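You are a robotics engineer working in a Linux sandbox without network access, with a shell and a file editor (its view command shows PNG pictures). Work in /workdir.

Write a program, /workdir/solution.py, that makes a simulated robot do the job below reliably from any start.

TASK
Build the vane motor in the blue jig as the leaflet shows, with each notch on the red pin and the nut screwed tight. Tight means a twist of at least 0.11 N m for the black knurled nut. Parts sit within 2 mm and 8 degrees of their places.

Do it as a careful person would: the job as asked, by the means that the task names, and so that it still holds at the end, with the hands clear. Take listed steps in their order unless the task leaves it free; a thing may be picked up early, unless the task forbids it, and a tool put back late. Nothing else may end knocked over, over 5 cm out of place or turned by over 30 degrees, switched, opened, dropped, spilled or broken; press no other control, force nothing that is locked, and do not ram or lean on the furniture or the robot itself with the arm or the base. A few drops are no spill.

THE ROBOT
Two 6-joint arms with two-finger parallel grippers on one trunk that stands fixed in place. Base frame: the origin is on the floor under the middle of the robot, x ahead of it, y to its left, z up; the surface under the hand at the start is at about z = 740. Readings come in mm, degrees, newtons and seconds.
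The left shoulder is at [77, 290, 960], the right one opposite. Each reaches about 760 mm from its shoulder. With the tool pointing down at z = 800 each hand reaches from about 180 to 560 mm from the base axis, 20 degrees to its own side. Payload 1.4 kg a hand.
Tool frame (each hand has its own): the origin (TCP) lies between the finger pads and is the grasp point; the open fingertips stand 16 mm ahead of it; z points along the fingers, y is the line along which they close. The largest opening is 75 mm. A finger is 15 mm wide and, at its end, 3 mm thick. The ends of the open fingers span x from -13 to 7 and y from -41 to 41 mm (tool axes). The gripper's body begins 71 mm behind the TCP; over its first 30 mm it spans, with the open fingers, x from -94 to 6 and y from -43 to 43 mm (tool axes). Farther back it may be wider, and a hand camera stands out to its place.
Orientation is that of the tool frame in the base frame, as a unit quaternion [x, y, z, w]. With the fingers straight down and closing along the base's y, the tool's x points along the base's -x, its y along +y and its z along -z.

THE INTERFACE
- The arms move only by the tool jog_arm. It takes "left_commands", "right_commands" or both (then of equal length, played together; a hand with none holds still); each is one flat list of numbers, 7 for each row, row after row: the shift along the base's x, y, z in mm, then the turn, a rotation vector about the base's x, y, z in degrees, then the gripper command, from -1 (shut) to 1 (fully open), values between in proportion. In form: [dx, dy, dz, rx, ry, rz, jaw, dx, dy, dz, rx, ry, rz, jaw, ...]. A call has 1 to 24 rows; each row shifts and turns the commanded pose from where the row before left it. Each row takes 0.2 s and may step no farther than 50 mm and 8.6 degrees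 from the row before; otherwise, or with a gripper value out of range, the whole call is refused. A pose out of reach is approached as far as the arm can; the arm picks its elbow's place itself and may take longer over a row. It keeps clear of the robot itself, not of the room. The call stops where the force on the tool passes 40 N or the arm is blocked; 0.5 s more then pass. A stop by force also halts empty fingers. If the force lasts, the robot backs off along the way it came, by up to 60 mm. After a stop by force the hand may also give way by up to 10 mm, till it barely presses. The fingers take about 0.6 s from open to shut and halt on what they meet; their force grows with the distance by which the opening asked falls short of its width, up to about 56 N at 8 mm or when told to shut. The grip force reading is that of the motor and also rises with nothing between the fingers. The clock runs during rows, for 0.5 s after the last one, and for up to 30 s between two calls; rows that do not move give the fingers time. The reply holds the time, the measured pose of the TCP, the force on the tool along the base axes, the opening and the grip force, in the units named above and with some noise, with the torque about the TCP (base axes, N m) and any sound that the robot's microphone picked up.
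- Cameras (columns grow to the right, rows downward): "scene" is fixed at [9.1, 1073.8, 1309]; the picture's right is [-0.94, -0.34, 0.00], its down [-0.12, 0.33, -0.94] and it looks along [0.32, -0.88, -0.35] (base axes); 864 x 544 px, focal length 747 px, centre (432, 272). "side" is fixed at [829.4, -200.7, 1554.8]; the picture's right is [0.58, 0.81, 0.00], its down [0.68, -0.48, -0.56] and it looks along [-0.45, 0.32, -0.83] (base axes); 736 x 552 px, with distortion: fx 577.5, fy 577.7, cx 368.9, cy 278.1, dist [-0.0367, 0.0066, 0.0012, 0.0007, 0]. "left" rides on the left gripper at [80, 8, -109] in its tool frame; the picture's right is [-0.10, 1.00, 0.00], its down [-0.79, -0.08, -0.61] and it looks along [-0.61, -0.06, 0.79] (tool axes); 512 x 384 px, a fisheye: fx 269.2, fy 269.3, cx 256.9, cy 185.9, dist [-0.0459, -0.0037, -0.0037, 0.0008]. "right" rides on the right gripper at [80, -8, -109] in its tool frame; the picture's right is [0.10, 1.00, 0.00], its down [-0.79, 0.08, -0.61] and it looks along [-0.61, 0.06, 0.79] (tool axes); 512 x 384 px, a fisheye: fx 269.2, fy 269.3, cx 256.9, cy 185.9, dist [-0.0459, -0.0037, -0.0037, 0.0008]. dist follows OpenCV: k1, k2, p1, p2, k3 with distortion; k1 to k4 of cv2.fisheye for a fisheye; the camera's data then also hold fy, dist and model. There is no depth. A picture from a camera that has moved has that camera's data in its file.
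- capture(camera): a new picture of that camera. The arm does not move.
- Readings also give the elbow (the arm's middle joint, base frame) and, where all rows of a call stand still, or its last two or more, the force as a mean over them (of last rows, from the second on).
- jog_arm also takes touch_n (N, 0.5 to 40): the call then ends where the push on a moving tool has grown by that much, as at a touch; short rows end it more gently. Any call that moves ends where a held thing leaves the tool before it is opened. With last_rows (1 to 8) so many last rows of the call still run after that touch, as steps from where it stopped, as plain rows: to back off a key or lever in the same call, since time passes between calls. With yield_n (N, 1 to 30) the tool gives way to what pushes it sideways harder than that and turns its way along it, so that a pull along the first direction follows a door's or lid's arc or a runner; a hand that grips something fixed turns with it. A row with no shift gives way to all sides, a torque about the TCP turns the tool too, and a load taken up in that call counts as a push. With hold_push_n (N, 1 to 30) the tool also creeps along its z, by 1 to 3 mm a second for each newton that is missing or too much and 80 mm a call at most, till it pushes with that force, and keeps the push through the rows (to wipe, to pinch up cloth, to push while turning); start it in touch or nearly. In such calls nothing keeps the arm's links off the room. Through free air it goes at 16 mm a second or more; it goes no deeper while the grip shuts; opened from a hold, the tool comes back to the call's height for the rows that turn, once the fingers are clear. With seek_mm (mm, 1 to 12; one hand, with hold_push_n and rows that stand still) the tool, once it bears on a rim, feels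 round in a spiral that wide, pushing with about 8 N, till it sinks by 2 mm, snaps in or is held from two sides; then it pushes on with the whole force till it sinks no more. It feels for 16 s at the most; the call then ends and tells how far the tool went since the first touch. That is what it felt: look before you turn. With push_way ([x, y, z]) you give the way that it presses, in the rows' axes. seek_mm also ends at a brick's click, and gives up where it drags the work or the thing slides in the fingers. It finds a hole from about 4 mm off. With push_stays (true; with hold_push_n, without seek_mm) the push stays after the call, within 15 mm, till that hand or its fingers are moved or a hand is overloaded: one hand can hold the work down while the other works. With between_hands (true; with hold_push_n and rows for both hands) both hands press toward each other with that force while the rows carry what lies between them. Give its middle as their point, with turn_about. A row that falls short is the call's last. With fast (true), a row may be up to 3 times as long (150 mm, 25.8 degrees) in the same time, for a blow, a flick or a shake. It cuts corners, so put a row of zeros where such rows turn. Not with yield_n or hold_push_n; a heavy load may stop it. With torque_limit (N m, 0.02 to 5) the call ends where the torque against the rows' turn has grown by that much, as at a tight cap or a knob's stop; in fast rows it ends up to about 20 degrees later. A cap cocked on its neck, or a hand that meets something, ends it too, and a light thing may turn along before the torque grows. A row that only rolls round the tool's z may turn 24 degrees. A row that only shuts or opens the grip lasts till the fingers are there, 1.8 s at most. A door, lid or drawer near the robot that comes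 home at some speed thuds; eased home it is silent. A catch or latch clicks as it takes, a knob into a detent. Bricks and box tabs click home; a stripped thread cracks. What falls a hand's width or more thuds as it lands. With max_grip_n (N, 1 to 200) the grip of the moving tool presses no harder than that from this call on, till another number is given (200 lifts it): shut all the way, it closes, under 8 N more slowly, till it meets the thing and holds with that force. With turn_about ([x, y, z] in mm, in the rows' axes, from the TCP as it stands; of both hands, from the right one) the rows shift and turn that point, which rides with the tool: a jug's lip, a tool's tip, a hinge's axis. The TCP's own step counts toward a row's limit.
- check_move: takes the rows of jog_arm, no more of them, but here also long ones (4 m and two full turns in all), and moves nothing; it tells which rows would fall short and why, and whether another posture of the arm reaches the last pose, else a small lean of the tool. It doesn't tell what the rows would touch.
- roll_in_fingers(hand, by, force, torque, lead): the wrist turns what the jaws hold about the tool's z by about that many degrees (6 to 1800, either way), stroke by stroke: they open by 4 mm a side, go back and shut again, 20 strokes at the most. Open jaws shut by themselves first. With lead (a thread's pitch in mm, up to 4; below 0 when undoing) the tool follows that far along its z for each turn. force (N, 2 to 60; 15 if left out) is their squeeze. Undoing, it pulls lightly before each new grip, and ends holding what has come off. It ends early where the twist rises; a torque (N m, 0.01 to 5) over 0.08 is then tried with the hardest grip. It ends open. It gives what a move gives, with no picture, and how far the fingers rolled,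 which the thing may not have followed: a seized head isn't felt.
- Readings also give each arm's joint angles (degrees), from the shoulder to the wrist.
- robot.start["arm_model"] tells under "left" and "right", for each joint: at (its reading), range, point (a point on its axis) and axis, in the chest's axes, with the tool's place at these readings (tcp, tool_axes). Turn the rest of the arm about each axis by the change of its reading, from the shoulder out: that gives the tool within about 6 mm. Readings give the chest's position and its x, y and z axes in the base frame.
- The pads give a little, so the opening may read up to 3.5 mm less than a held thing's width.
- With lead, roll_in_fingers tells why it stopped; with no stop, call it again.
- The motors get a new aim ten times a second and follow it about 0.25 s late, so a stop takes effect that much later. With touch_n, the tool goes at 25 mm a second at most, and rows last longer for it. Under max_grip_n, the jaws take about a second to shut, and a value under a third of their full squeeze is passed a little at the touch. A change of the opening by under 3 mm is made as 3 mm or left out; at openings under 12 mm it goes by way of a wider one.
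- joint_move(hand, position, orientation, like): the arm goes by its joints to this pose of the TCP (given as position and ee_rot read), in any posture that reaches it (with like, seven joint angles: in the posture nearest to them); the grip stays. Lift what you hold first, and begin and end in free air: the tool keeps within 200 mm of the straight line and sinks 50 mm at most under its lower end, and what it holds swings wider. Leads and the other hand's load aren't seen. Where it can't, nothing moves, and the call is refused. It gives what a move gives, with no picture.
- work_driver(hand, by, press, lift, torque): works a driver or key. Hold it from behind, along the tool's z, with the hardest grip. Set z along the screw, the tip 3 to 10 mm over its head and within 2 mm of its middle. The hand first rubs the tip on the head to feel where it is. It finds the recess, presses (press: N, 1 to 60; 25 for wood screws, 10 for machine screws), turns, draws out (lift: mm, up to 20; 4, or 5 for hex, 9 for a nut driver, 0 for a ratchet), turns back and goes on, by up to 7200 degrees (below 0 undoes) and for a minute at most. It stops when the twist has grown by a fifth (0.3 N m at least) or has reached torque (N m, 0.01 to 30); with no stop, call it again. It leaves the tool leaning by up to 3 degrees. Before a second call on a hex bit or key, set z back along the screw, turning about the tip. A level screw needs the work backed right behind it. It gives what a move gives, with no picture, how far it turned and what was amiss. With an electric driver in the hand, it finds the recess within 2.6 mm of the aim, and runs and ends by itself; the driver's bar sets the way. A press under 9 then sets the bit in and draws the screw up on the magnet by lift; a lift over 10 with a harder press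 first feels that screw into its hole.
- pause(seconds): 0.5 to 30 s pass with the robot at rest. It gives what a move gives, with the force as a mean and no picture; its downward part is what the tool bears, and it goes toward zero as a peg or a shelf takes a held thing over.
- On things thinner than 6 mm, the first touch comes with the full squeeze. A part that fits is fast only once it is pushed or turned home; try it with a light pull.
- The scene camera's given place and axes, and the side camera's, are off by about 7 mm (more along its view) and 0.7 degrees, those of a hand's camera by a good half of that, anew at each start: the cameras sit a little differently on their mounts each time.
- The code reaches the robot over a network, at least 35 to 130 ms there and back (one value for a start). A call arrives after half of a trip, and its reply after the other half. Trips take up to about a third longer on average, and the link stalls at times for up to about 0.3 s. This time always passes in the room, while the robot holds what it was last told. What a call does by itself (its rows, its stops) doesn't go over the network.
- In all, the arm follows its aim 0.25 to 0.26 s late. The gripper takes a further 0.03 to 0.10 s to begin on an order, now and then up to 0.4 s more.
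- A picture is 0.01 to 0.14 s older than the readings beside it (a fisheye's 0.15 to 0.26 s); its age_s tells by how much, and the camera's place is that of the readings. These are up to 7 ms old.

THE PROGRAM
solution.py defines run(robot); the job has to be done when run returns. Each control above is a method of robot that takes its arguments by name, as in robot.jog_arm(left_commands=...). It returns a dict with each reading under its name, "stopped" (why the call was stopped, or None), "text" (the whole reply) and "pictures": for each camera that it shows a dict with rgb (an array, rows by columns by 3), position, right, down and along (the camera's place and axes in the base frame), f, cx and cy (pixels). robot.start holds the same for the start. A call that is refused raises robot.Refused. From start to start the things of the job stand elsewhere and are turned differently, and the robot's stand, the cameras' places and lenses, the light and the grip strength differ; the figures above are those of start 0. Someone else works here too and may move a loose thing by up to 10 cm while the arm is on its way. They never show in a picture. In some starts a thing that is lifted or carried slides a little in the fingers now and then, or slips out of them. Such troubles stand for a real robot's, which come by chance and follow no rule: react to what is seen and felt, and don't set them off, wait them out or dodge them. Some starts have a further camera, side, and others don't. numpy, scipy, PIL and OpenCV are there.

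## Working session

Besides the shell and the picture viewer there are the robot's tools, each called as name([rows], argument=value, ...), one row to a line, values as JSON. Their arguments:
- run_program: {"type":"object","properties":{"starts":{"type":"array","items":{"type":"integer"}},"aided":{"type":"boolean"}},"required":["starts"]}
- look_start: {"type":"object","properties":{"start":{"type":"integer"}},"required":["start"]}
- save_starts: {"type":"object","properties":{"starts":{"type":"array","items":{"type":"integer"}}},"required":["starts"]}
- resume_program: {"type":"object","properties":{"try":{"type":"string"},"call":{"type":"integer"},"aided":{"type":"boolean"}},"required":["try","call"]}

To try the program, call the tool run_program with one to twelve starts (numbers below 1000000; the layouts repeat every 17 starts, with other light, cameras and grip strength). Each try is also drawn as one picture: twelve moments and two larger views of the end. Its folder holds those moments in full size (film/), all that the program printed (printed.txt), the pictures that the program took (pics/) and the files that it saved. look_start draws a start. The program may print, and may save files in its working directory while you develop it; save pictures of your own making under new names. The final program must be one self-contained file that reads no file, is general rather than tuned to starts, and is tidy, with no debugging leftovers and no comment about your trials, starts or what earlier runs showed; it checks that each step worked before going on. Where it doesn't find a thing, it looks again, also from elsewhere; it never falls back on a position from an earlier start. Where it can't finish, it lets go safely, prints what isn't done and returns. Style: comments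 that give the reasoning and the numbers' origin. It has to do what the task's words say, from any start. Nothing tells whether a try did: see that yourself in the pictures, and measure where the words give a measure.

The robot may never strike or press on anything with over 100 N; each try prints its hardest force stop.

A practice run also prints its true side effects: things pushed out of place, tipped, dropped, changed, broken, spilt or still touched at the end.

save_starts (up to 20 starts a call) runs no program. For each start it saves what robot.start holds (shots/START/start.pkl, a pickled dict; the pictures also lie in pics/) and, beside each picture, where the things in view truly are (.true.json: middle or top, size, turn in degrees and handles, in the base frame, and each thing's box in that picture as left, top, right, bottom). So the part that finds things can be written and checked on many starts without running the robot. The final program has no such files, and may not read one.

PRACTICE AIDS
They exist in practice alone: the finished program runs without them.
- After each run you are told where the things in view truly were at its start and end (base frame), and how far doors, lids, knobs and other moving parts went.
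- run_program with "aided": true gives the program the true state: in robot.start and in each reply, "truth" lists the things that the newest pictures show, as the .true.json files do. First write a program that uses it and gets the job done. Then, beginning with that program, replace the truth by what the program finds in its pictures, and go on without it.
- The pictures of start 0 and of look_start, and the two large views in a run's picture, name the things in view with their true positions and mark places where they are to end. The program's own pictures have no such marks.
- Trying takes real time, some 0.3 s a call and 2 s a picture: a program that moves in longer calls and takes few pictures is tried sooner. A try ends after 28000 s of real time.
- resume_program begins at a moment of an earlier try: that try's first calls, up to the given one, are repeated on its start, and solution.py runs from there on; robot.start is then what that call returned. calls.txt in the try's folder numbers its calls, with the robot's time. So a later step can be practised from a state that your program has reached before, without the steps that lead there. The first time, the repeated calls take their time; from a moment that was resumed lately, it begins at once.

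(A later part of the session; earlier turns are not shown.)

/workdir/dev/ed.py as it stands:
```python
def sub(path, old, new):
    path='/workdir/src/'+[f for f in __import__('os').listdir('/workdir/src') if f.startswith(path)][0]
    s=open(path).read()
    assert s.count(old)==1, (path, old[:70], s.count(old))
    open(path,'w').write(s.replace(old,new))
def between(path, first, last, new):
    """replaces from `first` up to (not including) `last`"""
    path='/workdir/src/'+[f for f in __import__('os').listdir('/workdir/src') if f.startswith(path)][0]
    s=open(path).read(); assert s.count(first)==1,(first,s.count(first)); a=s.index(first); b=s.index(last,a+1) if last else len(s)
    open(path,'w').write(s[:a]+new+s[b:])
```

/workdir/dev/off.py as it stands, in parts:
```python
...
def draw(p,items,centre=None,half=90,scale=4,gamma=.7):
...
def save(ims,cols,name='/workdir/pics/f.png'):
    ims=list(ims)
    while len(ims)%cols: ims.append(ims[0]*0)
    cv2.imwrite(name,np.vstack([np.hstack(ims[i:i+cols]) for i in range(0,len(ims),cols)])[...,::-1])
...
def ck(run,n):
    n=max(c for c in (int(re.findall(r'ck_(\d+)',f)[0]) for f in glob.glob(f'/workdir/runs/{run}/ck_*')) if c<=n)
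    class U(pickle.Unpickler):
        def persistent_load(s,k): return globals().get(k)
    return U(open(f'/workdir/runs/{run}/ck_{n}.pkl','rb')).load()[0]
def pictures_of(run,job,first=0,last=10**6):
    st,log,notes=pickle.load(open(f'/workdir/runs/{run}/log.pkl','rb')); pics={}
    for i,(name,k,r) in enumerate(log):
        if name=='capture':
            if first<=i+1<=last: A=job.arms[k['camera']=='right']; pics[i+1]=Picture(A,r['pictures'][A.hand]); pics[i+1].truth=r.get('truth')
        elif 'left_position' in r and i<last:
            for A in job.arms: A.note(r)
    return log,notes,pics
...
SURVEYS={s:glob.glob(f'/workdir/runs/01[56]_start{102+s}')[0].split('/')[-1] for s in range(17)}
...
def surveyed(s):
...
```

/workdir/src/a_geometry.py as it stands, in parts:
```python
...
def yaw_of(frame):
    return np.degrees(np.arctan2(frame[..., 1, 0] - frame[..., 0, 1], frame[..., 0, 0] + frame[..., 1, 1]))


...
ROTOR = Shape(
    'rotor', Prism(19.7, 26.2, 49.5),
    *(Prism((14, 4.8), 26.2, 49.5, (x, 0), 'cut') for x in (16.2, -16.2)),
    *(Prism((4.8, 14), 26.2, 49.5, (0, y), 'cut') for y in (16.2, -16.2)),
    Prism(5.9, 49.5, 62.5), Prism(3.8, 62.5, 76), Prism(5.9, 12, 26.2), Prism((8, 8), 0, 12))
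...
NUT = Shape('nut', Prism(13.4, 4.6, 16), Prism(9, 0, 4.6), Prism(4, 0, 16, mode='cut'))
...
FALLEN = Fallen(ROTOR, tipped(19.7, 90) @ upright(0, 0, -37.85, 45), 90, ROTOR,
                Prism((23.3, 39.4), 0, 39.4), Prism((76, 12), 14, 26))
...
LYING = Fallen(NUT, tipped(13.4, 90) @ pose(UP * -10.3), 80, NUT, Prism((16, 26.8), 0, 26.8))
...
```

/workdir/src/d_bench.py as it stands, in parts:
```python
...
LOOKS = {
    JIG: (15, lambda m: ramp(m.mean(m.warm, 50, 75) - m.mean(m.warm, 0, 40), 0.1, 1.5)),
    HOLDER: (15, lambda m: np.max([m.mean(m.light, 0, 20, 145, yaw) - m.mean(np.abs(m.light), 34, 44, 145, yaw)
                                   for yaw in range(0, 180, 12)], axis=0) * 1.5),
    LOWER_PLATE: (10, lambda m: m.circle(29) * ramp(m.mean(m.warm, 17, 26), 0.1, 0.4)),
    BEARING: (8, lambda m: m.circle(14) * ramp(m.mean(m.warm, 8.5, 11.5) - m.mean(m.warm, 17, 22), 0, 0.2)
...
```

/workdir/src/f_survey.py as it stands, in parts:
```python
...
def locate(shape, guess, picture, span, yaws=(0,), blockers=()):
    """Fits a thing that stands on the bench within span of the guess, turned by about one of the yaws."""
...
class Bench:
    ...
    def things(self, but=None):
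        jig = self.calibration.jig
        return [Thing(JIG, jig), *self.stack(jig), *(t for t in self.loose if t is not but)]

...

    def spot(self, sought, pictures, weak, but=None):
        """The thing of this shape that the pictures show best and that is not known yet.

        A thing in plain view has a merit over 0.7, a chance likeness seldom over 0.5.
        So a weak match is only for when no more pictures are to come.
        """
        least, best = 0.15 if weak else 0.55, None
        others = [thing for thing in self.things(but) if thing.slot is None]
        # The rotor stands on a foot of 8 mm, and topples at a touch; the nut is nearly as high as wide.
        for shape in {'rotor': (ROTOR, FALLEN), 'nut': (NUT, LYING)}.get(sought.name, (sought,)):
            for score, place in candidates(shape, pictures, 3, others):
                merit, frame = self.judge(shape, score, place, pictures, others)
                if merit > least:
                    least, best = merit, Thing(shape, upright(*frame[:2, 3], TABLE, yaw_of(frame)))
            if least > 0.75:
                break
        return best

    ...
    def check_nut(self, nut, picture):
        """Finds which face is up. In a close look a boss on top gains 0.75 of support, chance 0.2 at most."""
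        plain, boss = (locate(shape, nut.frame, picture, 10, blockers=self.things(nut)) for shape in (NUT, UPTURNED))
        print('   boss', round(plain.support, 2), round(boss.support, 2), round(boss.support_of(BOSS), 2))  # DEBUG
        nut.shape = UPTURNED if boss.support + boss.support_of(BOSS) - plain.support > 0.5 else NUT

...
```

```bash
cd /workdir && cut -c1-200 runs/033_start204/trace.txt | head -110
```

```text
== nut call 373 right (0, 1.0) cost 3.2 at [ 544. -212.] to [352.   4. 740.] yaws [102, 102]
   check holder 245 0.98 [ 0.8 -1.8 -0.1 -0.7  0.4  0.5] z 737.7 notch 0.0
   check nut 83 0.76 [ 3.7 -0.6 -1.3 -0.   0.  -0. ] z 738.7 notch 0.2
   check nut 98 0.62 [-0.3 -0.1 -2.   0.1  0.  -0. ] z 736.7 notch 0.23
   boss 0.63 0.58 0.49
   felt 103 0.39 [ 0.9 -2.6  2.6 -0.  -0.   0. ] level 739.4 [0.3, 0.3, 6.2]
   at [0.2 0.6 0.6] [-0.   0.1 -0.1]
   gripped 25.7 56.1
   held 71 0.54 [-0.7 -0.  -0.4  0.1  0.5 -0. ] total [ 0.9 -0.   0.4  0.2  0.5  0.1]  0.54
  set down [-0.4  0.7 -1.9  0.2 -0.2 -0.3] [-0.2, 0.2, 4.6] [ 50.  52.  80.  46.  88. -53.]
== nut call 390 left (0, 1.0) cost 0.1 at [352.   5.] to [491. 101. 819.] yaws [0, 90]
   check nut 81 0.6 [-2.7 -3.9  1.1  0.   0.1  0. ] z 739.2 notch 0.07
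   check nut 99 0.68 [-0.4 -0.9 -1.3  0.1  0.1 -0. ] z 737.9 notch 0.14
   boss 0.69 0.76 0.76
Trying again, because the nut is turned otherwise than it seemed from above.
!! the nut is turned otherwise than it seemed from above
== nut off its foot call 396 right (-30, -1.5) cost 9.1 at [348.  -0.] to [346. -62. 752.] yaws [-66, -45]
   check nut 121 0.56 [-0.9  8.4  1.3  0.  -0.  -0. ] z 739.1 notch 0.61
   check nut 128 0.71 [0.6 0.4 1.3 0.  0.  0. ] z 740.5 notch 0.19
   boss 0.8 0.71 0.78
   felt 124 0.78 [ 0.4 -0.2  0.2  0.   0.   0. ] level 740.7 [-5.0, -4.0, 6.0]
   at [ 1.  -2.  -1.7] [-0.2  0.4  0. ]
   at [-0.2 -0.1 -0.9] [ 0.1 -0.2  0. ]
   gripped 25.1 55.9
   held 100 0.82 [-0.3 -0.1 -0.2 -0.1  0.1 -0. ] total [ 0.  -0.1 -0.8  0.2  0.1 -0. ]  0.82
  set down [ 3.5 -0.6  0.9 -0.6 -0.9  0.5] [-1.8, -3.5, 4.7] [ 57.  47.  99.  48. 139. 107.]
== nut off its foot call 414 right (-30, -1.5) cost 6.1 at [344. -57.] to [367.   4. 748.] yaws [-44, 0]
   ends -43 0.84 [np.float64(0.83)]
   ends 137 0.69 [np.float64(0.0)]
   check nut 88 0.84 [ 2.1  5.7  1.  -0.1 -0.1  1.5] z 741.7 notch 0.0
   ends -43 0.82 [np.float64(0.76)]
   ends 137 0.67 [np.float64(0.15)]
   check nut 96 0.82 [-0.2  2.  -0.7 -0.2 -0.2 -0.3] z 741.0 notch 0.0
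   felt 94 0.75 [ 1.1  0.9 -0.1 -0.  -0.   0. ] level 740.9 [-3.6, -3.5, 4.6]
   at [ 0.6 -0.   0.8] [ 0.1 -0.  -0.2]
   gripped 25.1 56.2
   held 95 0.84 [-0.5 -0.  -0.3 -0.1  0.7  0.1] total [-0.9 -0.   0.9  0.   0.6 -0.1]  0.84
  set down [ 6.   3.6  1.6  0.7 -1.8 -0.6] [-2.5, -3.4, 5.3] [ 58.  38. 123. -16. 132.  44.]
== nut call 429 left (0, 1.0) cost 0.1 at [358.   8.] to [491. 101. 819.] yaws [-1, 90]
   check nut 84 0.84 [ 0.6 -4.   0.6  0.  -0.   0. ] z 741.6 notch 0.73
   check nut 98 0.86 [-1.3 -1.   0.7  0.1 -0.   0. ] z 742.3 notch 0.77
   boss 0.86 0.47 0.03
   felt 103 0.8 [-0.6 -0.4 -0.4  0.  -0.   0. ] level 741.9 [-2.4, 4.1, 5.3]
   at [ 2.  -1.1  1.4] [-0.2 -0.2  0.1]
   gripped 24.8 56.0
   held 71 0.83 [-1.4 -0.  -0.9 -0.4  0.   0.2] total [ 0.7 -0.   1.1 -0.4  0.1  0.3]  0.83
   held 71 0.76 [-0.1  0.1 -0.   0.1  0.7 -0. ] total [ 0.7  0.1  1.1 -0.3  0.8  0.3]  0.75
   jig 412 0.8 [ 0.4 -0.7  0.1  0.3 -0.2  0.1] tilt 0.39
   held 71 0.76 [-0.1  0.  -0.  -0.   0.7  0. ] total [ 0.7  0.   1.1 -0.4  0.8  0.3]  0.75
   jig 411 0.83 [-1.4 -1.9 -0.6  0.3  0.2 -0.3] tilt 0.63
  over 5 [ 1.2 -2.5 11.  -0.3  0.3  0.4] [0. 0.]  
  peck [ 1.  -0.7  2.4  0.8  0.6  0.1] [-1.2, 1.2, 1.4]
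  lower [ 0.7 -1.1 -0.3  0.5  0.4  0.4] [5.4, -1.0, 1.8]
   held 70 0.71 [-0.1  0.1 -0.   0.1  0.8 -0. ] total [ 0.7  0.1  1.1 -0.3  0.9  0.3]  0.7
   jig 429 0.83 [ 0.8  0.1  1.   0.1 -0.2 -0.1] tilt 0.73
   jig 370 0.88 [ 0.2  1.6 -0.4 -0.2 -0.   0.2] tilt 0.6
  placed 100 0.75 [ 0.2 -0.1  0.3  0.8  0.5  0. ] [([500.0, 100.0, 827.0], -104.0, 0)]
== spanner call 450 left (8, 1.6666666666666665) cost 0 sweep 200
   jig 400 0.82 [-1.2 -2.2  0.2  0.4 -0.1 -0.4] tilt 0.45
   jig 414 0.8 [ 0.6 -0.4  0.2  0.2 -0.1  0. ] tilt 0.7
  nut 104 0.73 7.7 hand [ 0.4 -1.7  9.3 -0.1  0.6  0.3] [(827.0, -104.0)]
   stroke 200 [  0.9  -0.   10.3   0.   -0.  160.4] [3.3, -1.8, 1.1] 0.08 25.1 37.0 None
   jig 411 0.81 [-0.8  0.2  0.7  0.1  0.1  0.1] tilt 0.75
  nut 103 0.66 7.0 hand [ 1.1  3.   3.4  0.7 -0.1 -0.1] [(826.0, 56.0)]
   stroke 200 [  1.6  -1.2   8.   -0.2   0.2 160.4] [3.8, -1.5, 1.5] 0.07 25.7 37.7 None
   jig 408 0.8 [ 0.  -0.4 -0.2  0.1 -0.1 -0. ] tilt 0.84
  nut 103 0.63 6.8 hand [1.  1.5 5.2 0.8 0.2 0.1] [(825.0, -144.0)]
   stroke 200 [  1.7  -1.4   5.8  -0.    0.3 160.3] [5.5, -2.0, 1.0] 0.08 25.4 37.6 None
   jig 413 0.81 [ 0.1  0.1  0.6  0.  -0.1  0.1] tilt 0.91
  nut 103 0.72 5.9 hand [ 0.3  1.2  3.4  0.7  0.2 -0.2] [(825.0, 17.0)]
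   stroke 200 [  2.2  -1.9   5.7   0.1   0.4 160.8] [5.6, -1.8, 1.0] 0.05 25.1 37.4 None
   jig 409 0.83 [ 0.7 -0.1 -0.2  0.2 -0.  -0. ] tilt 1.16
  nut 103 0.72 5.3 hand [ 0.5 -0.4  2.4  0.2  0.4  0.2] [(824.0, 178.0)]
   stroke 200 [  2.   -0.6   6.2  -0.    0.1 160.1] [1.7, -0.8, 2.1] 0.05 25.7 37.1 None
   jig 413 0.83 [-0.1  0.3  0.3 -0.1 -0.   0. ] tilt 1.06
  nut 103 0.68 4.5 hand [-0.3 -0.1  0.9  0.4  0.2 -0.1] [(823.0, -22.0)]
   stroke 200 [  2.8  -1.3   4.5  -0.2   0.2 160.6] [6.1, -1.8, 2.0] 0.05 25.4 36.8 None
   jig 410 0.8 [-0.3  0.5 -0.7 -0.2  0.5  0. ] tilt 0.76
  nut 103 0.67 3.8 hand [-0.1  1.7  1.6  0.1 -0.2  0.2] [(823.0, 140.0)]
   stroke 200 [  1.9  -0.6   1.6  -0.1   0.1 160.1] [-1.0, -0.7, -2.0] 0.11 25.4 36.6 None
   jig 414 0.84 [ 0.2 -0.7  0.4  0.  -0.1 -0. ] tilt 0.76
  nut 103 0.68 3.1 hand [ 0.6  0.4 -0.9  0.4  0.3  0.1] [(822.0, -61.0)]
   stroke 200 [  1.8  -0.8   4.5   0.1   0.6 160.2] [4.3, -2.5, 1.7] 0.09 25.7 37.4 None
   jig 414 0.82 [-0.7  0.3  0.2  0.2  0.2  0. ] tilt 0.93
  nut 103 0.64 2.3 hand [ 1.8  2.9 -1.7  0.9 -0.1  0. ] [(821.0, 100.0)]
   stroke 200 [  1.7  -1.    1.5  -0.1   0.4 160.1] [5.4, -2.7, 1.1] 0.06 25.1 37.5 None
   jig 413 0.81 [ 0.1  0.6 -0.5  0.  -0.1 -0. ] tilt 0.94
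  nut 103 0.66 1.8 hand [ 0.5  2.6 -1.6  1.  -0.1  0. ] [(820.0, -99.0)]
   stroke 200 [  1.7  -1.8   1.4  -0.1   0.5 160. ] [4.6, -3.0, 1.0] 0.06 25.4 33.7 None
   jig 407 0.8 [ 0.3 -1.   0.2  0.1 -0.4  0.1] tilt 1.11
  nut 103 0.61 1.4 hand [ 1.8  0.1 -2.8  0.6  0.2  0.2] [(820.0, 61.0)]
   stroke 200 [   3.1   -0.2    2.     0.1    0.  -170.9] [-0.9, 0.8, -1.5] -0.01 25.7 37.4 stopped in row 24 (left hand): the torque grew by the amount asked; the commanded pose is 
   jig 432 0.81 [ 0.   0.3  0.1 -0.   0.1 -0. ] tilt 1.05
  nut 104 0.64 0.6 hand [ 0.2  4.   1.   0.2 -0.1  0.1] [(819.0, -107.0)]
   stroke 30 [  0.9  -0.7  -0.4  -0.1   0.1 -29.7] [3.5, -1.4, 1.4] 0.12 25.4 32.7 None
   jig 421 0.82 [-0.3 -0.2  0.1 -0.1  0.2  0.1] tilt 0.96
  nut 103 0.67 0.3 hand [ 1.6  3.1  2.5  0.2 -0.2 -0.1] [(819.0, -108.0)]
   stroke 200 [  1.4  -1.4   2.4  -0.2   0.1 -10.5] [5.3, -2.4, 1.2] -0.01 25.4 34.6 stopped in row 5 (left hand): the torque grew by the amount asked; the commanded pose is n
   jig 415 0.8 [ 0.6 -0.  -0.1  0.3 -0.3 -0.2] tilt 1.26
  nut 103 0.62 0.9 hand [-0.4 -0.1  0.  -0.1  0.5  0.2] [(819.0, -108.0)]
   stroke 30 [ 0.3 -0.7 -0.7 -0.1  0.2 -3.2] [0.8, 0.0, -0.4] 0.02 25.4 32.8 stopped in row 7 (left hand): the torque grew by the amount asked; the commanded pose is n
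   jig 412 0.82 [-0.4  0.1  0.4 -0.2 -0.1 -0.1] tilt 1.15
  nut 103 0.62 0.5 hand [ 0.6  0.2 -2.2  0.1 -0.2 -0.3] [(819.0, -108.0)]
```

View /workdir/runs/033_start204/film.png

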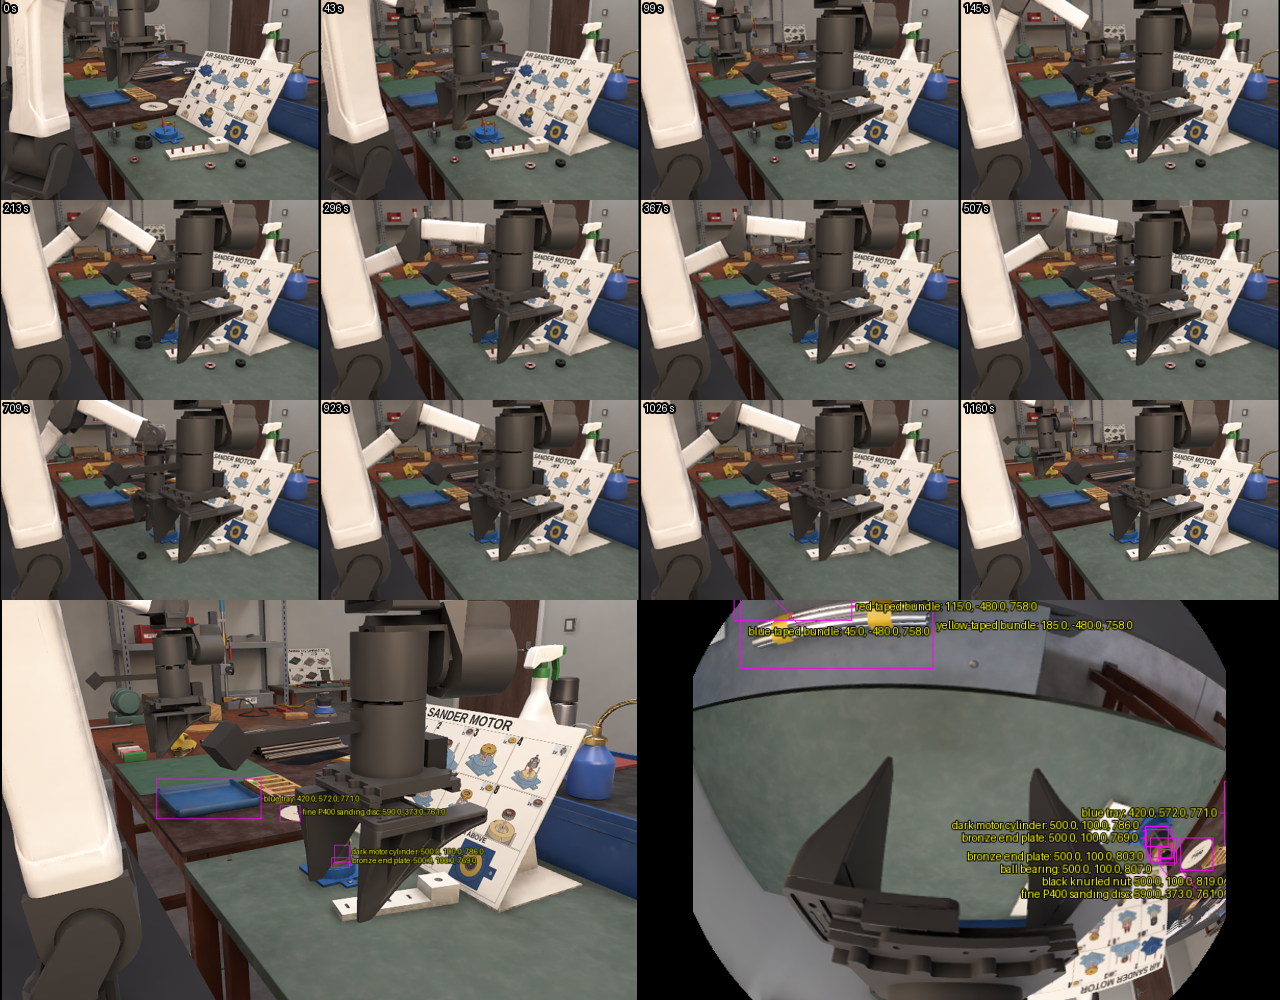

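```bash
cd /workdir && cat > /tmp/e7.py <<'EOF'
exec(open('/workdir/dev/ed.py').read())
sub('f','In a close look a boss on top gains 0.75 of support, chance 0.2 at most.','In a close look a boss on top gains 0.45 to 0.85 of support, chance under 0.2.')
sub('f','plain.support > 0.5 else NUT','plain.support > 0.33 else NUT')
EOF
python3 /tmp/e7.py; cat > dev/t64.py <<'EOF'
exec(open('/workdir/dev/off.py').read())
_p=print
def print(*a,**k):
    if a[0] not in('   ends','   notch'): _p(*a,**k)
run='033_start204'; job=ck(run,414); log,notes,pics=pictures_of(run,job,414-373,429-373); b=job.bench
nut=[t for t in b.loose if t.shape.name=='nut'][0]; P=list(pics.values())[:2]; _p(list(pics),nut.frame[:3,3],yaw_of(nut.frame))
for S in (P[:1],P[:2]):
    t=b.spot(NUT,S,False,nut); _p('->',t and (t.shape is LYING,t.frame[:2,3],yaw_of(t.frame)))
save([draw(p,[(LYING,locate(LYING,nut.frame,p,10).frame)],nut.frame[:3,3],50,4) for p in P]+[draw(p,[(NUT,locate(NUT,nut.frame,p,10).frame)],nut.frame[:3,3],50,4) for p in P],4)
_p([round(locate(NUT,nut.frame,p,16).support,2) for p in P])
LOOKS[NUT],L=(16,lambda m:0*m.warm),LOOKS[NUT]
for s in (0,3,6,9,12,13):
    job=surveyed(s); b=job.bench; log,notes,pics=pictures_of(SURVEYS[s],job); n=[o for o in b.loose if o.shape is NUT][0]; _p('###',s,n.frame[:2,3])
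    b.loose=[o for o in b.loose if o.shape.name not in('nut','vane')]; b.spot(NUT,list(pics.values()),False)
EOF
timeout 550 python3 dev/t64.py
```

```text
[43, 45, 47, 51] [343.59 -56.83 740.73] -44.47758062755387
     nut [344.5 -47. ] 0.4 [(0.5, 0)]  0.4
     nut [262.    2.5] 0.3 [(0.32, 0)]  0.12
     nut [ 182.5 -362. ] 0.28 [(0.51, 0)]  0.29
    fallen nut [ 266.5 -204.5] 0.51 [(0.47, -2)] [0.46] 0.12
    fallen nut [263.5 -77. ] 0.46 [(0.31, 2)] [0.2] -0.66
    fallen nut [347.5 -45.5] 0.39 [(0.84, -43)] [0.81] 1.17
-> (True, array([345.71, -51.07]), np.float64(-43.01623172942502))
     nut [343.  -48.5] 0.46 [(0.44, 0), (0.5, 0)]  0.43
     nut [262.   -9.5] 0.29 [(0.16, 0), (0.21, 0)]  -0.03
     nut [ 182.5 -362. ] 0.28 [(0.51, 0), (0.0, 0)]  0.03
    fallen nut [ 266.5 -203. ] 0.56 [(0.35, -170), (0.45, -2)] [0.32 0.39] -0.09
    fallen nut [347.5 -45.5] 0.48 [(0.75, -43), (0.84, -43)] [0.83 0.82] 1.24
    fallen nut [265. -74.] 0.48 [(0.37, -76), (0.33, 2)] [0.37 0.22] -0.16
-> (True, array([344.9 , -49.71]), np.float64(-43.29092334658812))
[np.float64(0.52), np.float64(0.41)]
### 0 [ 573.49 -174.71]
    fallen nut [ 560.5 -167. ] 0.59 [(0.8, 176), (0.83, 172)] [0.78 0.77] 1.09
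    fallen nut [ 172. -368.] 0.41 [(0.57, -90), (0.77, -102)] [0.45 0.41] 0.1
    fallen nut [268.  -30.5] 0.38 [(0.39, 167), (0.48, -179)] [0.42 0.39] -0.0
### 3 [271.14 -35.69]
    fallen nut [272.5 -27.5] 0.64 [(0.62, 87), (0.56, -4)] [0.58 0.59] 0.5
    fallen nut [ 613. -155.] 0.36 [(0.48, 15), (0.44, 6)] [0.49 0.39] 0.2
    fallen nut [205.  -2.] 0.35 [(0.33, -66), (0.61, -10)] [0.27 0.42] -0.01
### 6 [411.73 106.6 ]
    fallen nut [407.5 107.5] 0.56 [(0.57, 147), (0.5, -33)] [0.55 0.52] 0.39
    fallen nut [ 268. -140.] 0.38 [(0.5, 2), (0.72, 168)] [0.62 0.57] 0.61
    fallen nut [ 266.5 -182. ] 0.37 [(0.41, 3), (0.4, -8)] [0.56 0.48] 0.42
### 9 [224.67  57.91]
    fallen nut [229.   62.5] 0.54 [(0.57, 126), (0.57, 8)] [0.5  0.52] 0.29
    fallen nut [325.  281.5] 0.36 [(0.34, 110), (0.23, 74)] [0.38 0.33] -0.11
    fallen nut [428.5 283. ] 0.34 [(0.28, 104), (0.45, -79)] [0.33 0.31] -0.28
### 12 [641.67  45.82]
    fallen nut [625.  49.] 0.59 [(0.48, 175), (0.63, -29)] [0.54 0.53] 0.36
    fallen nut [491.5 337. ] 0.51 [(0.4, 80), (0.44, 99)] [0.46 0.37] 0.13
    fallen nut [673. 340.] 0.46 [(0.6, 110), (0.47, 109)] [0.49 0.51] 0.26
### 13 [541.66 152.76]
    fallen nut [431.5 328. ] 0.46 [(0.4, -60), (0.24, 83)] [0.33 0.31] -0.27
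    fallen nut [406.  326.5] 0.45 [(0.31, 82), (0.41, 81)] [0.43 0.32] 0.04
    fallen nut [485.5 326.5] 0.45 [(0.37, 110), (0.34, 91)] [0.33 0.33] -0.26
```

View /workdir/pics/f.png

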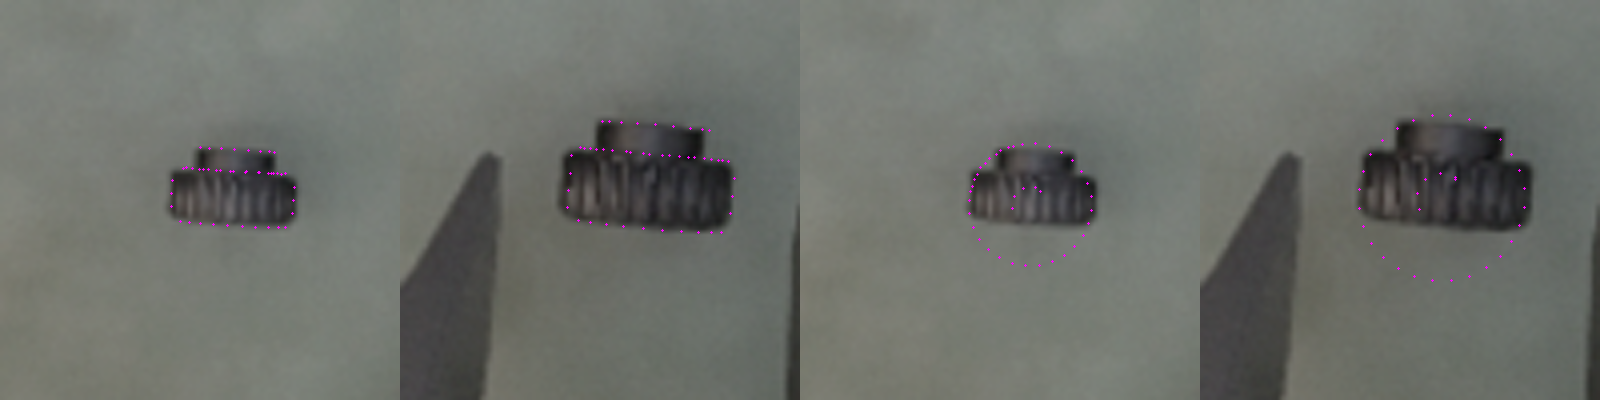

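```bash
cd /workdir && for r in runs/03[02]_start* runs/029_start*; do grep -m3 -E "^ +nut \[" $r/trace.txt | awk '{print $NF}' | sort -n | tail -1; done | sort -n | tr '\n' ' '; echo; cat dev/sum.py
```

```text
0.57 0.64 0.72 0.74 0.79 0.81 0.82 0.82 0.82 0.87 0.88 0.9 0.91 0.92 0.95 0.95 0.96 0.97 0.98 0.98 0.99 0.99 1.01 1.05 
"""sum.py RUN...: one line per move; -s: one line per run"""
import sys,re,glob
short='-s' in sys.argv
for run in [r for a in sys.argv[1:] if a!='-s' for r in sorted(glob.glob('/workdir/runs/'+a+'*'))]:
    T=open(run+'/trace.txt').read(); n=int(run.split('start')[-1]); print('####',run.split('/')[-1],'L',n%17,end=' ' if short else '\n')
    for b in T.split('\n== ')[1:]:
        h=b.split('\n')[0]; m=re.match(r'(.*) call (\d+) (\w)\w+ \((-?\d+), (-?[\d.]{1,3})\d*\) cost (\S+)',h)
        pl=re.findall(r'placed (\d+) (\S+) \[([^\]]*)\]',b); bad=[l[:130] for l in b.split('\n') if l.startswith(('!!','Not done'))]
        if short: print(''.join(w[0] for w in m[1].split())+str(b.count('  peck') or b.count('  stroke'))+'a'*b.count('askew')+'+'*(len(pl)-1),*['\n   @%s %s\n  '%(m[2],x) for x in bad],end=' ')
        else: print(m[1],m[2],m[3],m[4],m[5],'c',m[6],'at',b.count('   at '),'peck',b.count('  peck'),'ask',b.count('askew'),*(['pl',len(pl),pl[-1][1],re.sub(' +',' ',pl[-1][2])] if pl else []),*bad)
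    print()
```

```bash
cd /workdir && cat > /tmp/e8.py <<'EOF'
exec(open('/workdir/dev/ed.py').read())
sub('f','def spot(self, sought, pictures, weak, but=None):','def spot(self, sought, pictures, weak, lost=None):')
sub('f','''        others = [thing for thing in self.things(but) if thing.slot is None]
        # The rotor stands on a foot of 8 mm, and topples at a touch; the nut is nearly as high as wide.
        for shape in {'rotor': (ROTOR, FALLEN), 'nut': (NUT, LYING)}.get(sought.name, (sought,)):
''','''        others = [thing for thing in self.things(lost) if thing.slot is None]
        # The rotor stands on a foot of 8 mm and topples at a touch; the nut has to drop for that.
        for shape in {'rotor': (ROTOR, FALLEN), 'nut': (NUT, LYING) if lost else (NUT,)}.get(sought.name, (sought,)):
''')
EOF
python3 /tmp/e8.py; python3 dev/sum.py -s 032; awk '/== spanner/{f=1} f' runs/032_start206/trace.txt | cut -c1-190 | grep -v "^   jig" | head -70
```

```text
#### 032_start200 L 13 
#### 032_start201 L 14 b2aaa 
   @36 !! the bearing sits askew in the fingers
   b1 lp1 r1 c1 v1+ v3+ v1 v0 v5 up1 b1 n0 n1aa s13 
#### 032_start202 L 15 b1 lp1 r1 c1a v1+ v3 v1+ v1 up1 b1 n1a s17 
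#### 032_start203 L 16 b1 lp1 r1 c1 v1+ v1+ v2+ v1 up1 b0 b1 n0 n0 
   @248 !! the nut is not where it was
   n1+ s12 
#### 032_start204 L 0 b1 lp0 
   @55 !! the lower plate is not where it was
   lp0 
   @67 !! STOP call 75 stopped in row 6 (left hand): the held thing left the tool; the comman []
   
   @67 !! the left arm fell short: stopped in row 6 (left hand): the held thing left the tool; the commanded pose is now the measured one
   lp1 r1 c1 v1 v1+ v7a v2a up0 up1 b0 b1 n0 
   @346 !! STOP call 358 stopped in row 7 (right hand): the held thing left the tool; the comma []
   
   @346 !! the right arm fell short: stopped in row 7 (right hand): the held thing left the tool; the commanded pose is now the measured o
   n0 n1a+++ 
   @390 !! the nut does not lie home
   n2aaa 
   @421 !! the nut sits askew in the fingers
   n1+++ 
   @449 !! the nut does not lie home
   n4aa 
   @479 !! the nut sits askew in the fingers
   n1aa+++ 
   @504 !! the nut does not lie home
   n7aaaaa 
   @540 !! the nut sits askew in the fingers
   n1+++ 
   @580 !! the nut does not lie home
   n4aaaaaa 
   @609 !! the nut sits askew in the fingers
   n1+++ 
   @646 !! the nut does not lie home
   n0 
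   @676 Not done: fit the nut, tighten the nut. Stopped because the fingers shut without the nut.
   
#### 032_start205 L 1 b1 lp1 r0 r1 c1 v2+ v2+ v1 v2 
   @219 !! adrift 231 [ 3.   0.  16.4  0.8 -1.2  0.4] [ 34.  66.  35.  58.  62. -48.]
   up1 b0 b1a n2++ s12 
#### 032_start206 L 2 b1 lp1 r1a c0 c1 v1 v2++ v19++ v1 up0 up0 
   @373 !! STOP call 382 stopped in row 6 (right hand): the held thing left the tool; the comma []
   
   @373 !! the right arm fell short: stopped in row 6 (right hand): the held thing left the tool; the commanded pose is now the measured o
   up1 b1 n2++ s15 
   @477 !! adrift 620 [ 3.6  2.9 11.5  0.6 -0.9  0.3] [  32.   59.   43.   79.   82. -114.]
   
   @477 !! the fingers shut without the nut
   
   @477 !! the fingers shut without the nut
   
   @477 !! adrift 658 [ 4.5  3.5 11.5  0.8 -0.9  0. ] [  31.   59.   43.   78.   82. -114.]
   
#### 032_start207 L 3 b1 lp1 r1 c1 v1+ v2+ v1 v1 up1 b1 n1 s16 
#### 032_start208 L 4 b1 lp1 r1 c0 c1 v1 v1 v1 v1+ up1 b1 n1 s12 
#### 032_start209 L 5 b1 lp1 r2 c0 
   @103 !! the cylinder is not where it was
   c1 v1+ v1 v1+ v1 up0 up1 b1 n1 s12 
#### 032_start210 L 6 b1 lp1 r0 r1 c1 v1+ v1 v1+ v1 up0 up1 b1 n1 s13 
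#### 032_start211 L 7 b1 lp1 r1 c1 v1 v2+ v1 v1 up1 b1 n1 s13 
== spanner call 477 right (8, 1.6666666666666665) cost 0 sweep 200
  nut 91 0.64 7.3 hand [-0.6 -0.4  8.7 -0.2  0.2 -0. ] [(827.0, -161.0)]
   stroke 200 [  0.5   0.3   7.4   0.2   0.1 160.3] [6.1, 3.0, 0.4] 0.07 25.6 35.9 None
  nut 91 0.68 6.8 hand [ 3.3  2.2  6.   0.7 -0.6  0.3] [(826.0, 0.0)]
   stroke 200 [  1.6  -0.5   6.6  -0.   -0.2 160.4] [5.1, 3.5, -1.4] 0.11 25.4 36.2 None
  nut 92 0.72 6.0 hand [ 0.8  2.7  7.2  0.3 -0.1  0.1] [(825.0, 161.0)]
   stroke 200 [  3.7  -1.2   6.3  -0.7   0.4 160.6] [-5.3, -1.9, -3.9] 0.09 25.3 36.0 None
  nut 93 0.66 5.4 hand [-2.   1.7  8.3 -0.5  0.3 -0.5] [(825.0, -38.0)]
   stroke 200 [  4.1  -2.3   9.1  -0.6   0.5 160.8] [3.6, 3.0, -0.2] 0.08 25.6 36.3 None
  nut 90 0.64 4.7 hand [-0.6  1.3  5.8  0.1 -0.1 -0.4] [(824.0, 124.0)]
   stroke 200 [  3.1  -2.    4.5  -0.6   0.3 160.8] [5.1, 4.4, 0.5] 0.06 25.3 36.0 None
  nut 90 0.64 3.8 hand [-1.3  0.5  5.4 -0.1  0.1 -0.2] [(823.0, -74.0)]
   stroke 200 [  2.5  -1.3   4.7  -0.3  -0.1 160.5] [2.1, 2.3, 0.3] 0.06 25.4 36.3 None
   drift 0.4 48
  nut 93 0.66 3.2 hand [ 0.4  1.4  4.9 -0.1  0.   0. ] [(823.0, 88.0)]
   stroke 200 [  2.3  -1.    2.9  -0.1   0.  160.2] [3.2, 3.1, 0.5] 0.07 25.6 36.4 None
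  nut 91 0.62 2.6 hand [-0.7 -0.3  4.2 -0.3  0.2  0.1] [(822.0, -111.0)]
   stroke 200 [  2.1  -1.2   0.6  -0.1  -0.  160.3] [7.7, 4.1, -0.2] 0.08 25.3 36.3 None
  nut 92 0.66 1.9 hand [-0.4  1.3  3.7 -0.2  0.2 -0.4] [(821.0, 50.0)]
   stroke 200 [  2.9  -1.1   0.1  -0.5  -0.1 160.3] [-2.2, -0.4, -3.4] 0.06 25.8 36.4 None
  nut 92 0.62 1.1 hand [-0.1 -0.1  3.3 -0.1 -0.   0.3] [(821.0, -149.0)]
   stroke 30 [  0.2  -1.3   0.6  -0.4   0.2 -29.7] [-1.0, -0.4, 1.7] 0.12 25.4 36.2 None
  nut 94 0.68 1.2 hand [ 1.  -0.4  3.7 -0.2  0.2  0.1] [(820.0, -178.0)]
   stroke 200 [  2.2  -0.8  -0.1  -0.1  -0.2 160.6] [2.4, 2.4, -1.8] 0.07 25.3 35.4 None
  nut 93 0.62 0.3 hand [ 2.2  3.7  2.6  0.3 -0.3 -0.2] [(820.0, -16.0)]
   stroke 30 [ -0.5  -0.7   4.5  -0.2   0.2 -30.2] [4.7, 2.7, 3.5] 0.09 25.3 36.1 None
   drift 0.4 48
  nut 94 0.63 0.1 hand [ 0.  -0.3  4.3 -0.1  0.1  0. ] [(820.0, -47.0)]
   stroke 200 [   0.9    0.5    3.4    0.     0.5 -111.8] [2.5, 1.5, 0.2] -0.07 25.3 36.3 stopped in row 17 (right hand): the torque grew by the amount asked; the commanded pose is
  nut 91 0.69 -0.3 hand [-2.3  0.2  7.7 -0.3  0.4 -0.3] [(819.0, -159.0)]
!! adrift 620 [ 3.6  2.9 11.5  0.6 -0.9  0.3] [  32.   59.   43.   79.   82. -114.]
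Trying again, because the fingers shut without the nut.
!! the fingers shut without the nut
   drift 0.5 48
  nut 93 0.68 -0.3 hand [-1.4  0.2  2.2 -0.2  0.2 -0. ] [(819.0, -159.0)]
Trying again, because the fingers shut without the nut.
!! the fingers shut without the nut
   drift 0.3 46
  nut 91 0.58 -0.3 hand [-0.6 -0.   0.1  0.3 -0.3  0.1] [(819.0, -159.0)]
   stroke 30 [ -2.1   1.4   5.    0.2   0.3 -26.5] [1.0, 0.4, -0.6] 0.09 25.1 34.4 stopped in row 8 (right hand): the torque grew by the amount asked; the commanded pose is 
  nut 93 0.71 -0.3 hand [ 3.2  1.   0.3  0.4 -0.7  0.1] [(819.0, -165.0)]
!! adrift 658 [ 4.5  3.5 11.5  0.8 -0.9  0. ] [  31.   59.   43.   78.   82. -114.]
   stroke 30 [ 0.1 -1.3  3.5  0.  -0.  -0.3] [1.0, -0.5, 1.3] 0.04 25.4 36.4 stopped in row 4 (right hand): the torque grew by the amount asked; the commanded pose is 
  nut 93 0.63 -0.1 hand [-0.3 -0.5  0.9 -0.3  0.5  0.2] [(819.0, -165.0)]
```

```bash
cd /workdir && cat dev/calls.py; python3 dev/calls.py 032_start206 603 662 | cut -c1-230
```

```text
"""calls.py RUN first last: readings per call"""
import pickle,sys,numpy as np
st,log,notes=pickle.load(open(f'/workdir/runs/{sys.argv[1]}/log.pkl','rb'))
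for i in range(int(sys.argv[2]),int(sys.argv[3])+1):
    if i>len(log): break
    n,k,r=log[i-1]
    if n=='capture': print(i,'capture',k['camera']); continue
    h=k.get('hand') or ('right' if 'right_commands' in k else 'left')
    print(i,n[:5],h[0],len(k.get(h+'_commands',[]))//7,r[h+'_position'],r[h+'_joint angles'],r[h+'_ft_force'],r[h+'_grip_width'],(r['stopped'] or '')[:40])
603 jog_a r 24 [502.3, -47.2, 841.5] [31.8, 59.6, 0.0, 45.7, 72.7, 81.1, -91.1] [-2.8, -1.7, 0.1] 25.3 
604 jog_a r 10 [502.5, -47.5, 841.7] [31.7, 60.9, 0.0, 43.2, 73.1, 81.3, -82.9] [4.7, 2.7, 3.5] 25.3 
605 jog_a r 3 [502.4, -47.5, 842.2] [31.7, 60.8, 0.0, 43.3, 73.1, 81.3, -83.0] [2.2, 1.2, -0.2] 50.2 
606 jog_a r 10 [502.3, -47.7, 842.0] [31.5, 58.6, 0.0, 47.6, 75.2, 81.7, -113.5] [4.4, 3.3, 0.9] 50.2 
607 capture right
608 pause l 0 [261.2, 332.1, 948.3] [-6.6, -6.1, 0.0, 117.4, 67.5, 91.3, -6.9] [-0.4, 0.5, -0.2] 75.0 
609 capture right
610 jog_a r 4 [500.5, -47.6, 844.0] [31.6, 58.6, 0.0, 47.2, 76.0, 81.6, -113.5] [-2.0, -1.0, -1.3] 50.2 
611 jog_a r 5 [502.8, -47.4, 839.1] [31.5, 58.6, 0.0, 48.2, 74.4, 81.7, -113.5] [2.5, 1.4, 1.0] 50.2 
612 jog_a r 3 [502.4, -46.3, 841.5] [31.6, 58.6, 0.0, 47.7, 74.8, 81.7, -113.5] [-0.3, -0.4, 0.8] 25.3 
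613 jog_a r 24 [500.0, -49.3, 840.7] [29.7, 64.9, 0.0, 36.0, 69.9, 89.2, -3.3] [2.5, 1.5, 0.2] 25.3 stopped in row 17 (right hand): the torq
614 jog_a r 3 [500.5, -48.8, 847.8] [29.7, 64.6, 0.0, 34.8, 70.9, 89.2, -3.3] [-4.5, -1.5, -0.9] 50.2 
615 joint r 0 [500.6, -48.3, 847.6] [29.8, 64.6, 0.0, 34.8, 70.8, 89.2, -3.2] [-0.6, 0.3, -0.1] 50.2 
616 jog_a r 20 [504.5, -48.2, 845.3] [31.4, 58.9, 0.0, 46.3, 76.0, 81.8, -113.3] [6.5, 4.0, 0.0] 50.2 
617 capture right
618 pause l 0 [261.1, 332.3, 948.3] [-6.6, -6.1, 0.0, 117.4, 67.5, 91.3, -6.9] [-0.4, -0.2, -0.2] 75.0 
619 capture right
620 jog_a r 4 [506.2, -44.4, 859.2] [31.6, 59.1, 0.0, 42.8, 78.7, 81.8, -113.7] [1.3, 0.0, 0.7] 50.2 
621 joint r 0 [506.1, -45.3, 859.3] [31.5, 59.1, 0.0, 42.8, 78.8, 81.8, -113.7] [-0.3, 0.1, 0.4] 50.2 
622 jog_a r 6 [503.4, -46.5, 842.9] [31.6, 59.3, 0.0, 46.1, 76.0, 81.8, -113.4] [2.4, 1.0, 0.6] 50.2 
623 jog_a r 4 [505.0, -46.0, 856.8] [31.5, 59.1, 0.0, 43.3, 78.6, 81.8, -113.6] [-2.8, -1.5, -1.2] 50.2 
624 jog_a r 6 [503.7, -46.2, 842.3] [31.5, 59.2, 0.0, 46.3, 75.7, 81.7, -113.5] [1.9, 1.0, 1.1] 50.2 
625 jog_a r 4 [505.1, -46.8, 854.5] [31.4, 59.0, 0.0, 44.1, 77.9, 81.8, -113.6] [-2.4, -1.5, -1.9] 50.2 
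626 jog_a r 5 [502.8, -46.2, 842.1] [31.6, 59.1, 0.0, 46.6, 75.7, 81.7, -113.5] [0.8, 0.7, 0.5] 50.2 
627 jog_a r 3 [506.2, -44.3, 850.9] [31.6, 59.1, 0.0, 44.8, 76.7, 81.7, -113.5] [-2.1, -3.0, -0.8] 0.8 
628 jog_a r 9 [509.7, -42.4, 890.3] [31.6, 59.6, 0.0, 34.9, 84.6, 81.7, -113.6] [-5.4, -3.0, -1.5] 34.7 
629 jog_a r 8 [502.6, -48.2, 847.4] [31.5, 59.3, 0.0, 45.0, 77.5, 81.7, -113.5] [-2.4, -2.1, -0.6] 49.8 
630 capture right
631 pause l 0 [261.0, 332.3, 948.3] [-6.6, -6.2, 0.0, 117.4, 67.5, 91.2, -6.9] [-0.7, 0.3, -0.9] 75.0 
632 capture right
633 jog_a r 5 [502.9, -46.0, 840.2] [31.7, 58.7, 0.0, 47.8, 74.6, 81.8, -113.5] [9.4, 6.0, -0.4] 49.8 
634 capture right
635 pause l 0 [261.0, 332.4, 948.3] [-6.6, -6.2, 0.0, 117.4, 67.5, 91.2, -6.9] [-0.6, 0.4, 0.5] 75.0 
636 capture right
637 pause l 0 [261.0, 332.4, 948.3] [-6.6, -6.2, 0.0, 117.4, 67.5, 91.2, -6.9] [0.1, 0.2, 0.1] 75.0 
638 capture right
639 jog_a r 3 [506.2, -44.5, 848.3] [31.6, 58.7, 0.0, 46.0, 75.6, 81.7, -113.6] [1.4, 0.9, -0.8] 0.0 
640 jog_a r 9 [510.5, -42.3, 888.8] [31.5, 59.1, 0.0, 36.3, 83.5, 81.7, -113.6] [-6.4, -3.2, -1.8] 35.0 
641 jog_a r 8 [502.8, -45.4, 849.5] [31.7, 58.8, 0.0, 45.5, 76.9, 81.7, -113.5] [1.9, 0.6, 0.7] 49.9 
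642 capture right
643 pause l 0 [261.0, 332.4, 948.3] [-6.6, -6.2, 0.0, 117.4, 67.5, 91.2, -6.9] [-0.2, 0.1, -0.2] 75.0 
644 capture right
645 jog_a r 5 [501.7, -45.7, 837.0] [31.7, 59.7, 0.0, 46.6, 75.6, 81.7, -113.5] [-4.0, -2.3, 0.0] 49.9 
646 capture right
647 pause l 0 [261.0, 332.4, 948.3] [-6.7, -6.2, 0.0, 117.4, 67.5, 91.2, -6.9] [0.7, -0.4, 0.7] 75.0 
648 capture right
649 jog_a r 3 [503.0, -45.9, 841.7] [31.6, 59.7, 0.0, 45.6, 76.4, 81.7, -113.6] [-4.3, -2.3, 0.3] 25.6 
650 jog_a r 24 [502.8, -47.0, 841.9] [31.8, 60.6, 0.0, 43.8, 74.1, 81.3, -91.2] [4.9, 2.3, 1.4] 25.1 
651 jog_a r 10 [502.3, -48.0, 841.6] [31.8, 60.8, 0.0, 43.5, 73.6, 81.4, -86.6] [1.0, 0.4, -0.6] 25.1 stopped in row 8 (right hand): the torqu
652 jog_a r 3 [506.1, -45.8, 848.8] [31.8, 60.8, 0.0, 41.8, 74.3, 81.4, -86.6] [1.1, 0.6, 0.4] 50.1 
653 joint r 0 [506.2, -45.9, 848.9] [31.7, 60.8, 0.0, 41.8, 74.4, 81.4, -86.6] [-0.1, -1.1, -0.3] 50.1 
654 jog_a r 10 [499.2, -48.1, 837.7] [31.6, 59.0, 0.0, 47.8, 75.5, 81.6, -113.5] [5.5, 3.4, 0.2] 50.1 
655 capture right
656 pause l 0 [260.9, 332.5, 948.2] [-6.7, -6.2, 0.0, 117.5, 67.5, 91.2, -6.9] [0.8, 0.1, -0.1] 75.0 
657 capture right
658 jog_a r 5 [506.8, -44.4, 859.2] [31.5, 58.9, 0.0, 43.3, 78.1, 81.6, -113.5] [5.0, 3.4, -0.1] 50.1 
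659 joint r 0 [506.2, -44.1, 858.4] [31.6, 58.9, 0.0, 43.4, 78.1, 81.5, -113.5] [1.8, 0.6, 0.3] 50.1 
660 jog_a r 6 [501.6, -47.5, 835.3] [31.5, 58.7, 0.0, 48.9, 74.0, 81.7, -113.5] [3.2, 1.5, -0.9] 50.1 
661 jog_a r 3 [502.6, -46.7, 840.9] [31.6, 58.6, 0.0, 47.8, 74.8, 81.8, -113.4] [1.4, -0.5, 1.0] 25.4 
662 jog_a r 24 [502.4, -46.6, 841.0] [31.6, 59.0, 0.0, 47.0, 75.4, 81.8, -113.1] [1.0, -0.5, 1.3] 25.4 stopped in row 4 (right hand): the torqu
```

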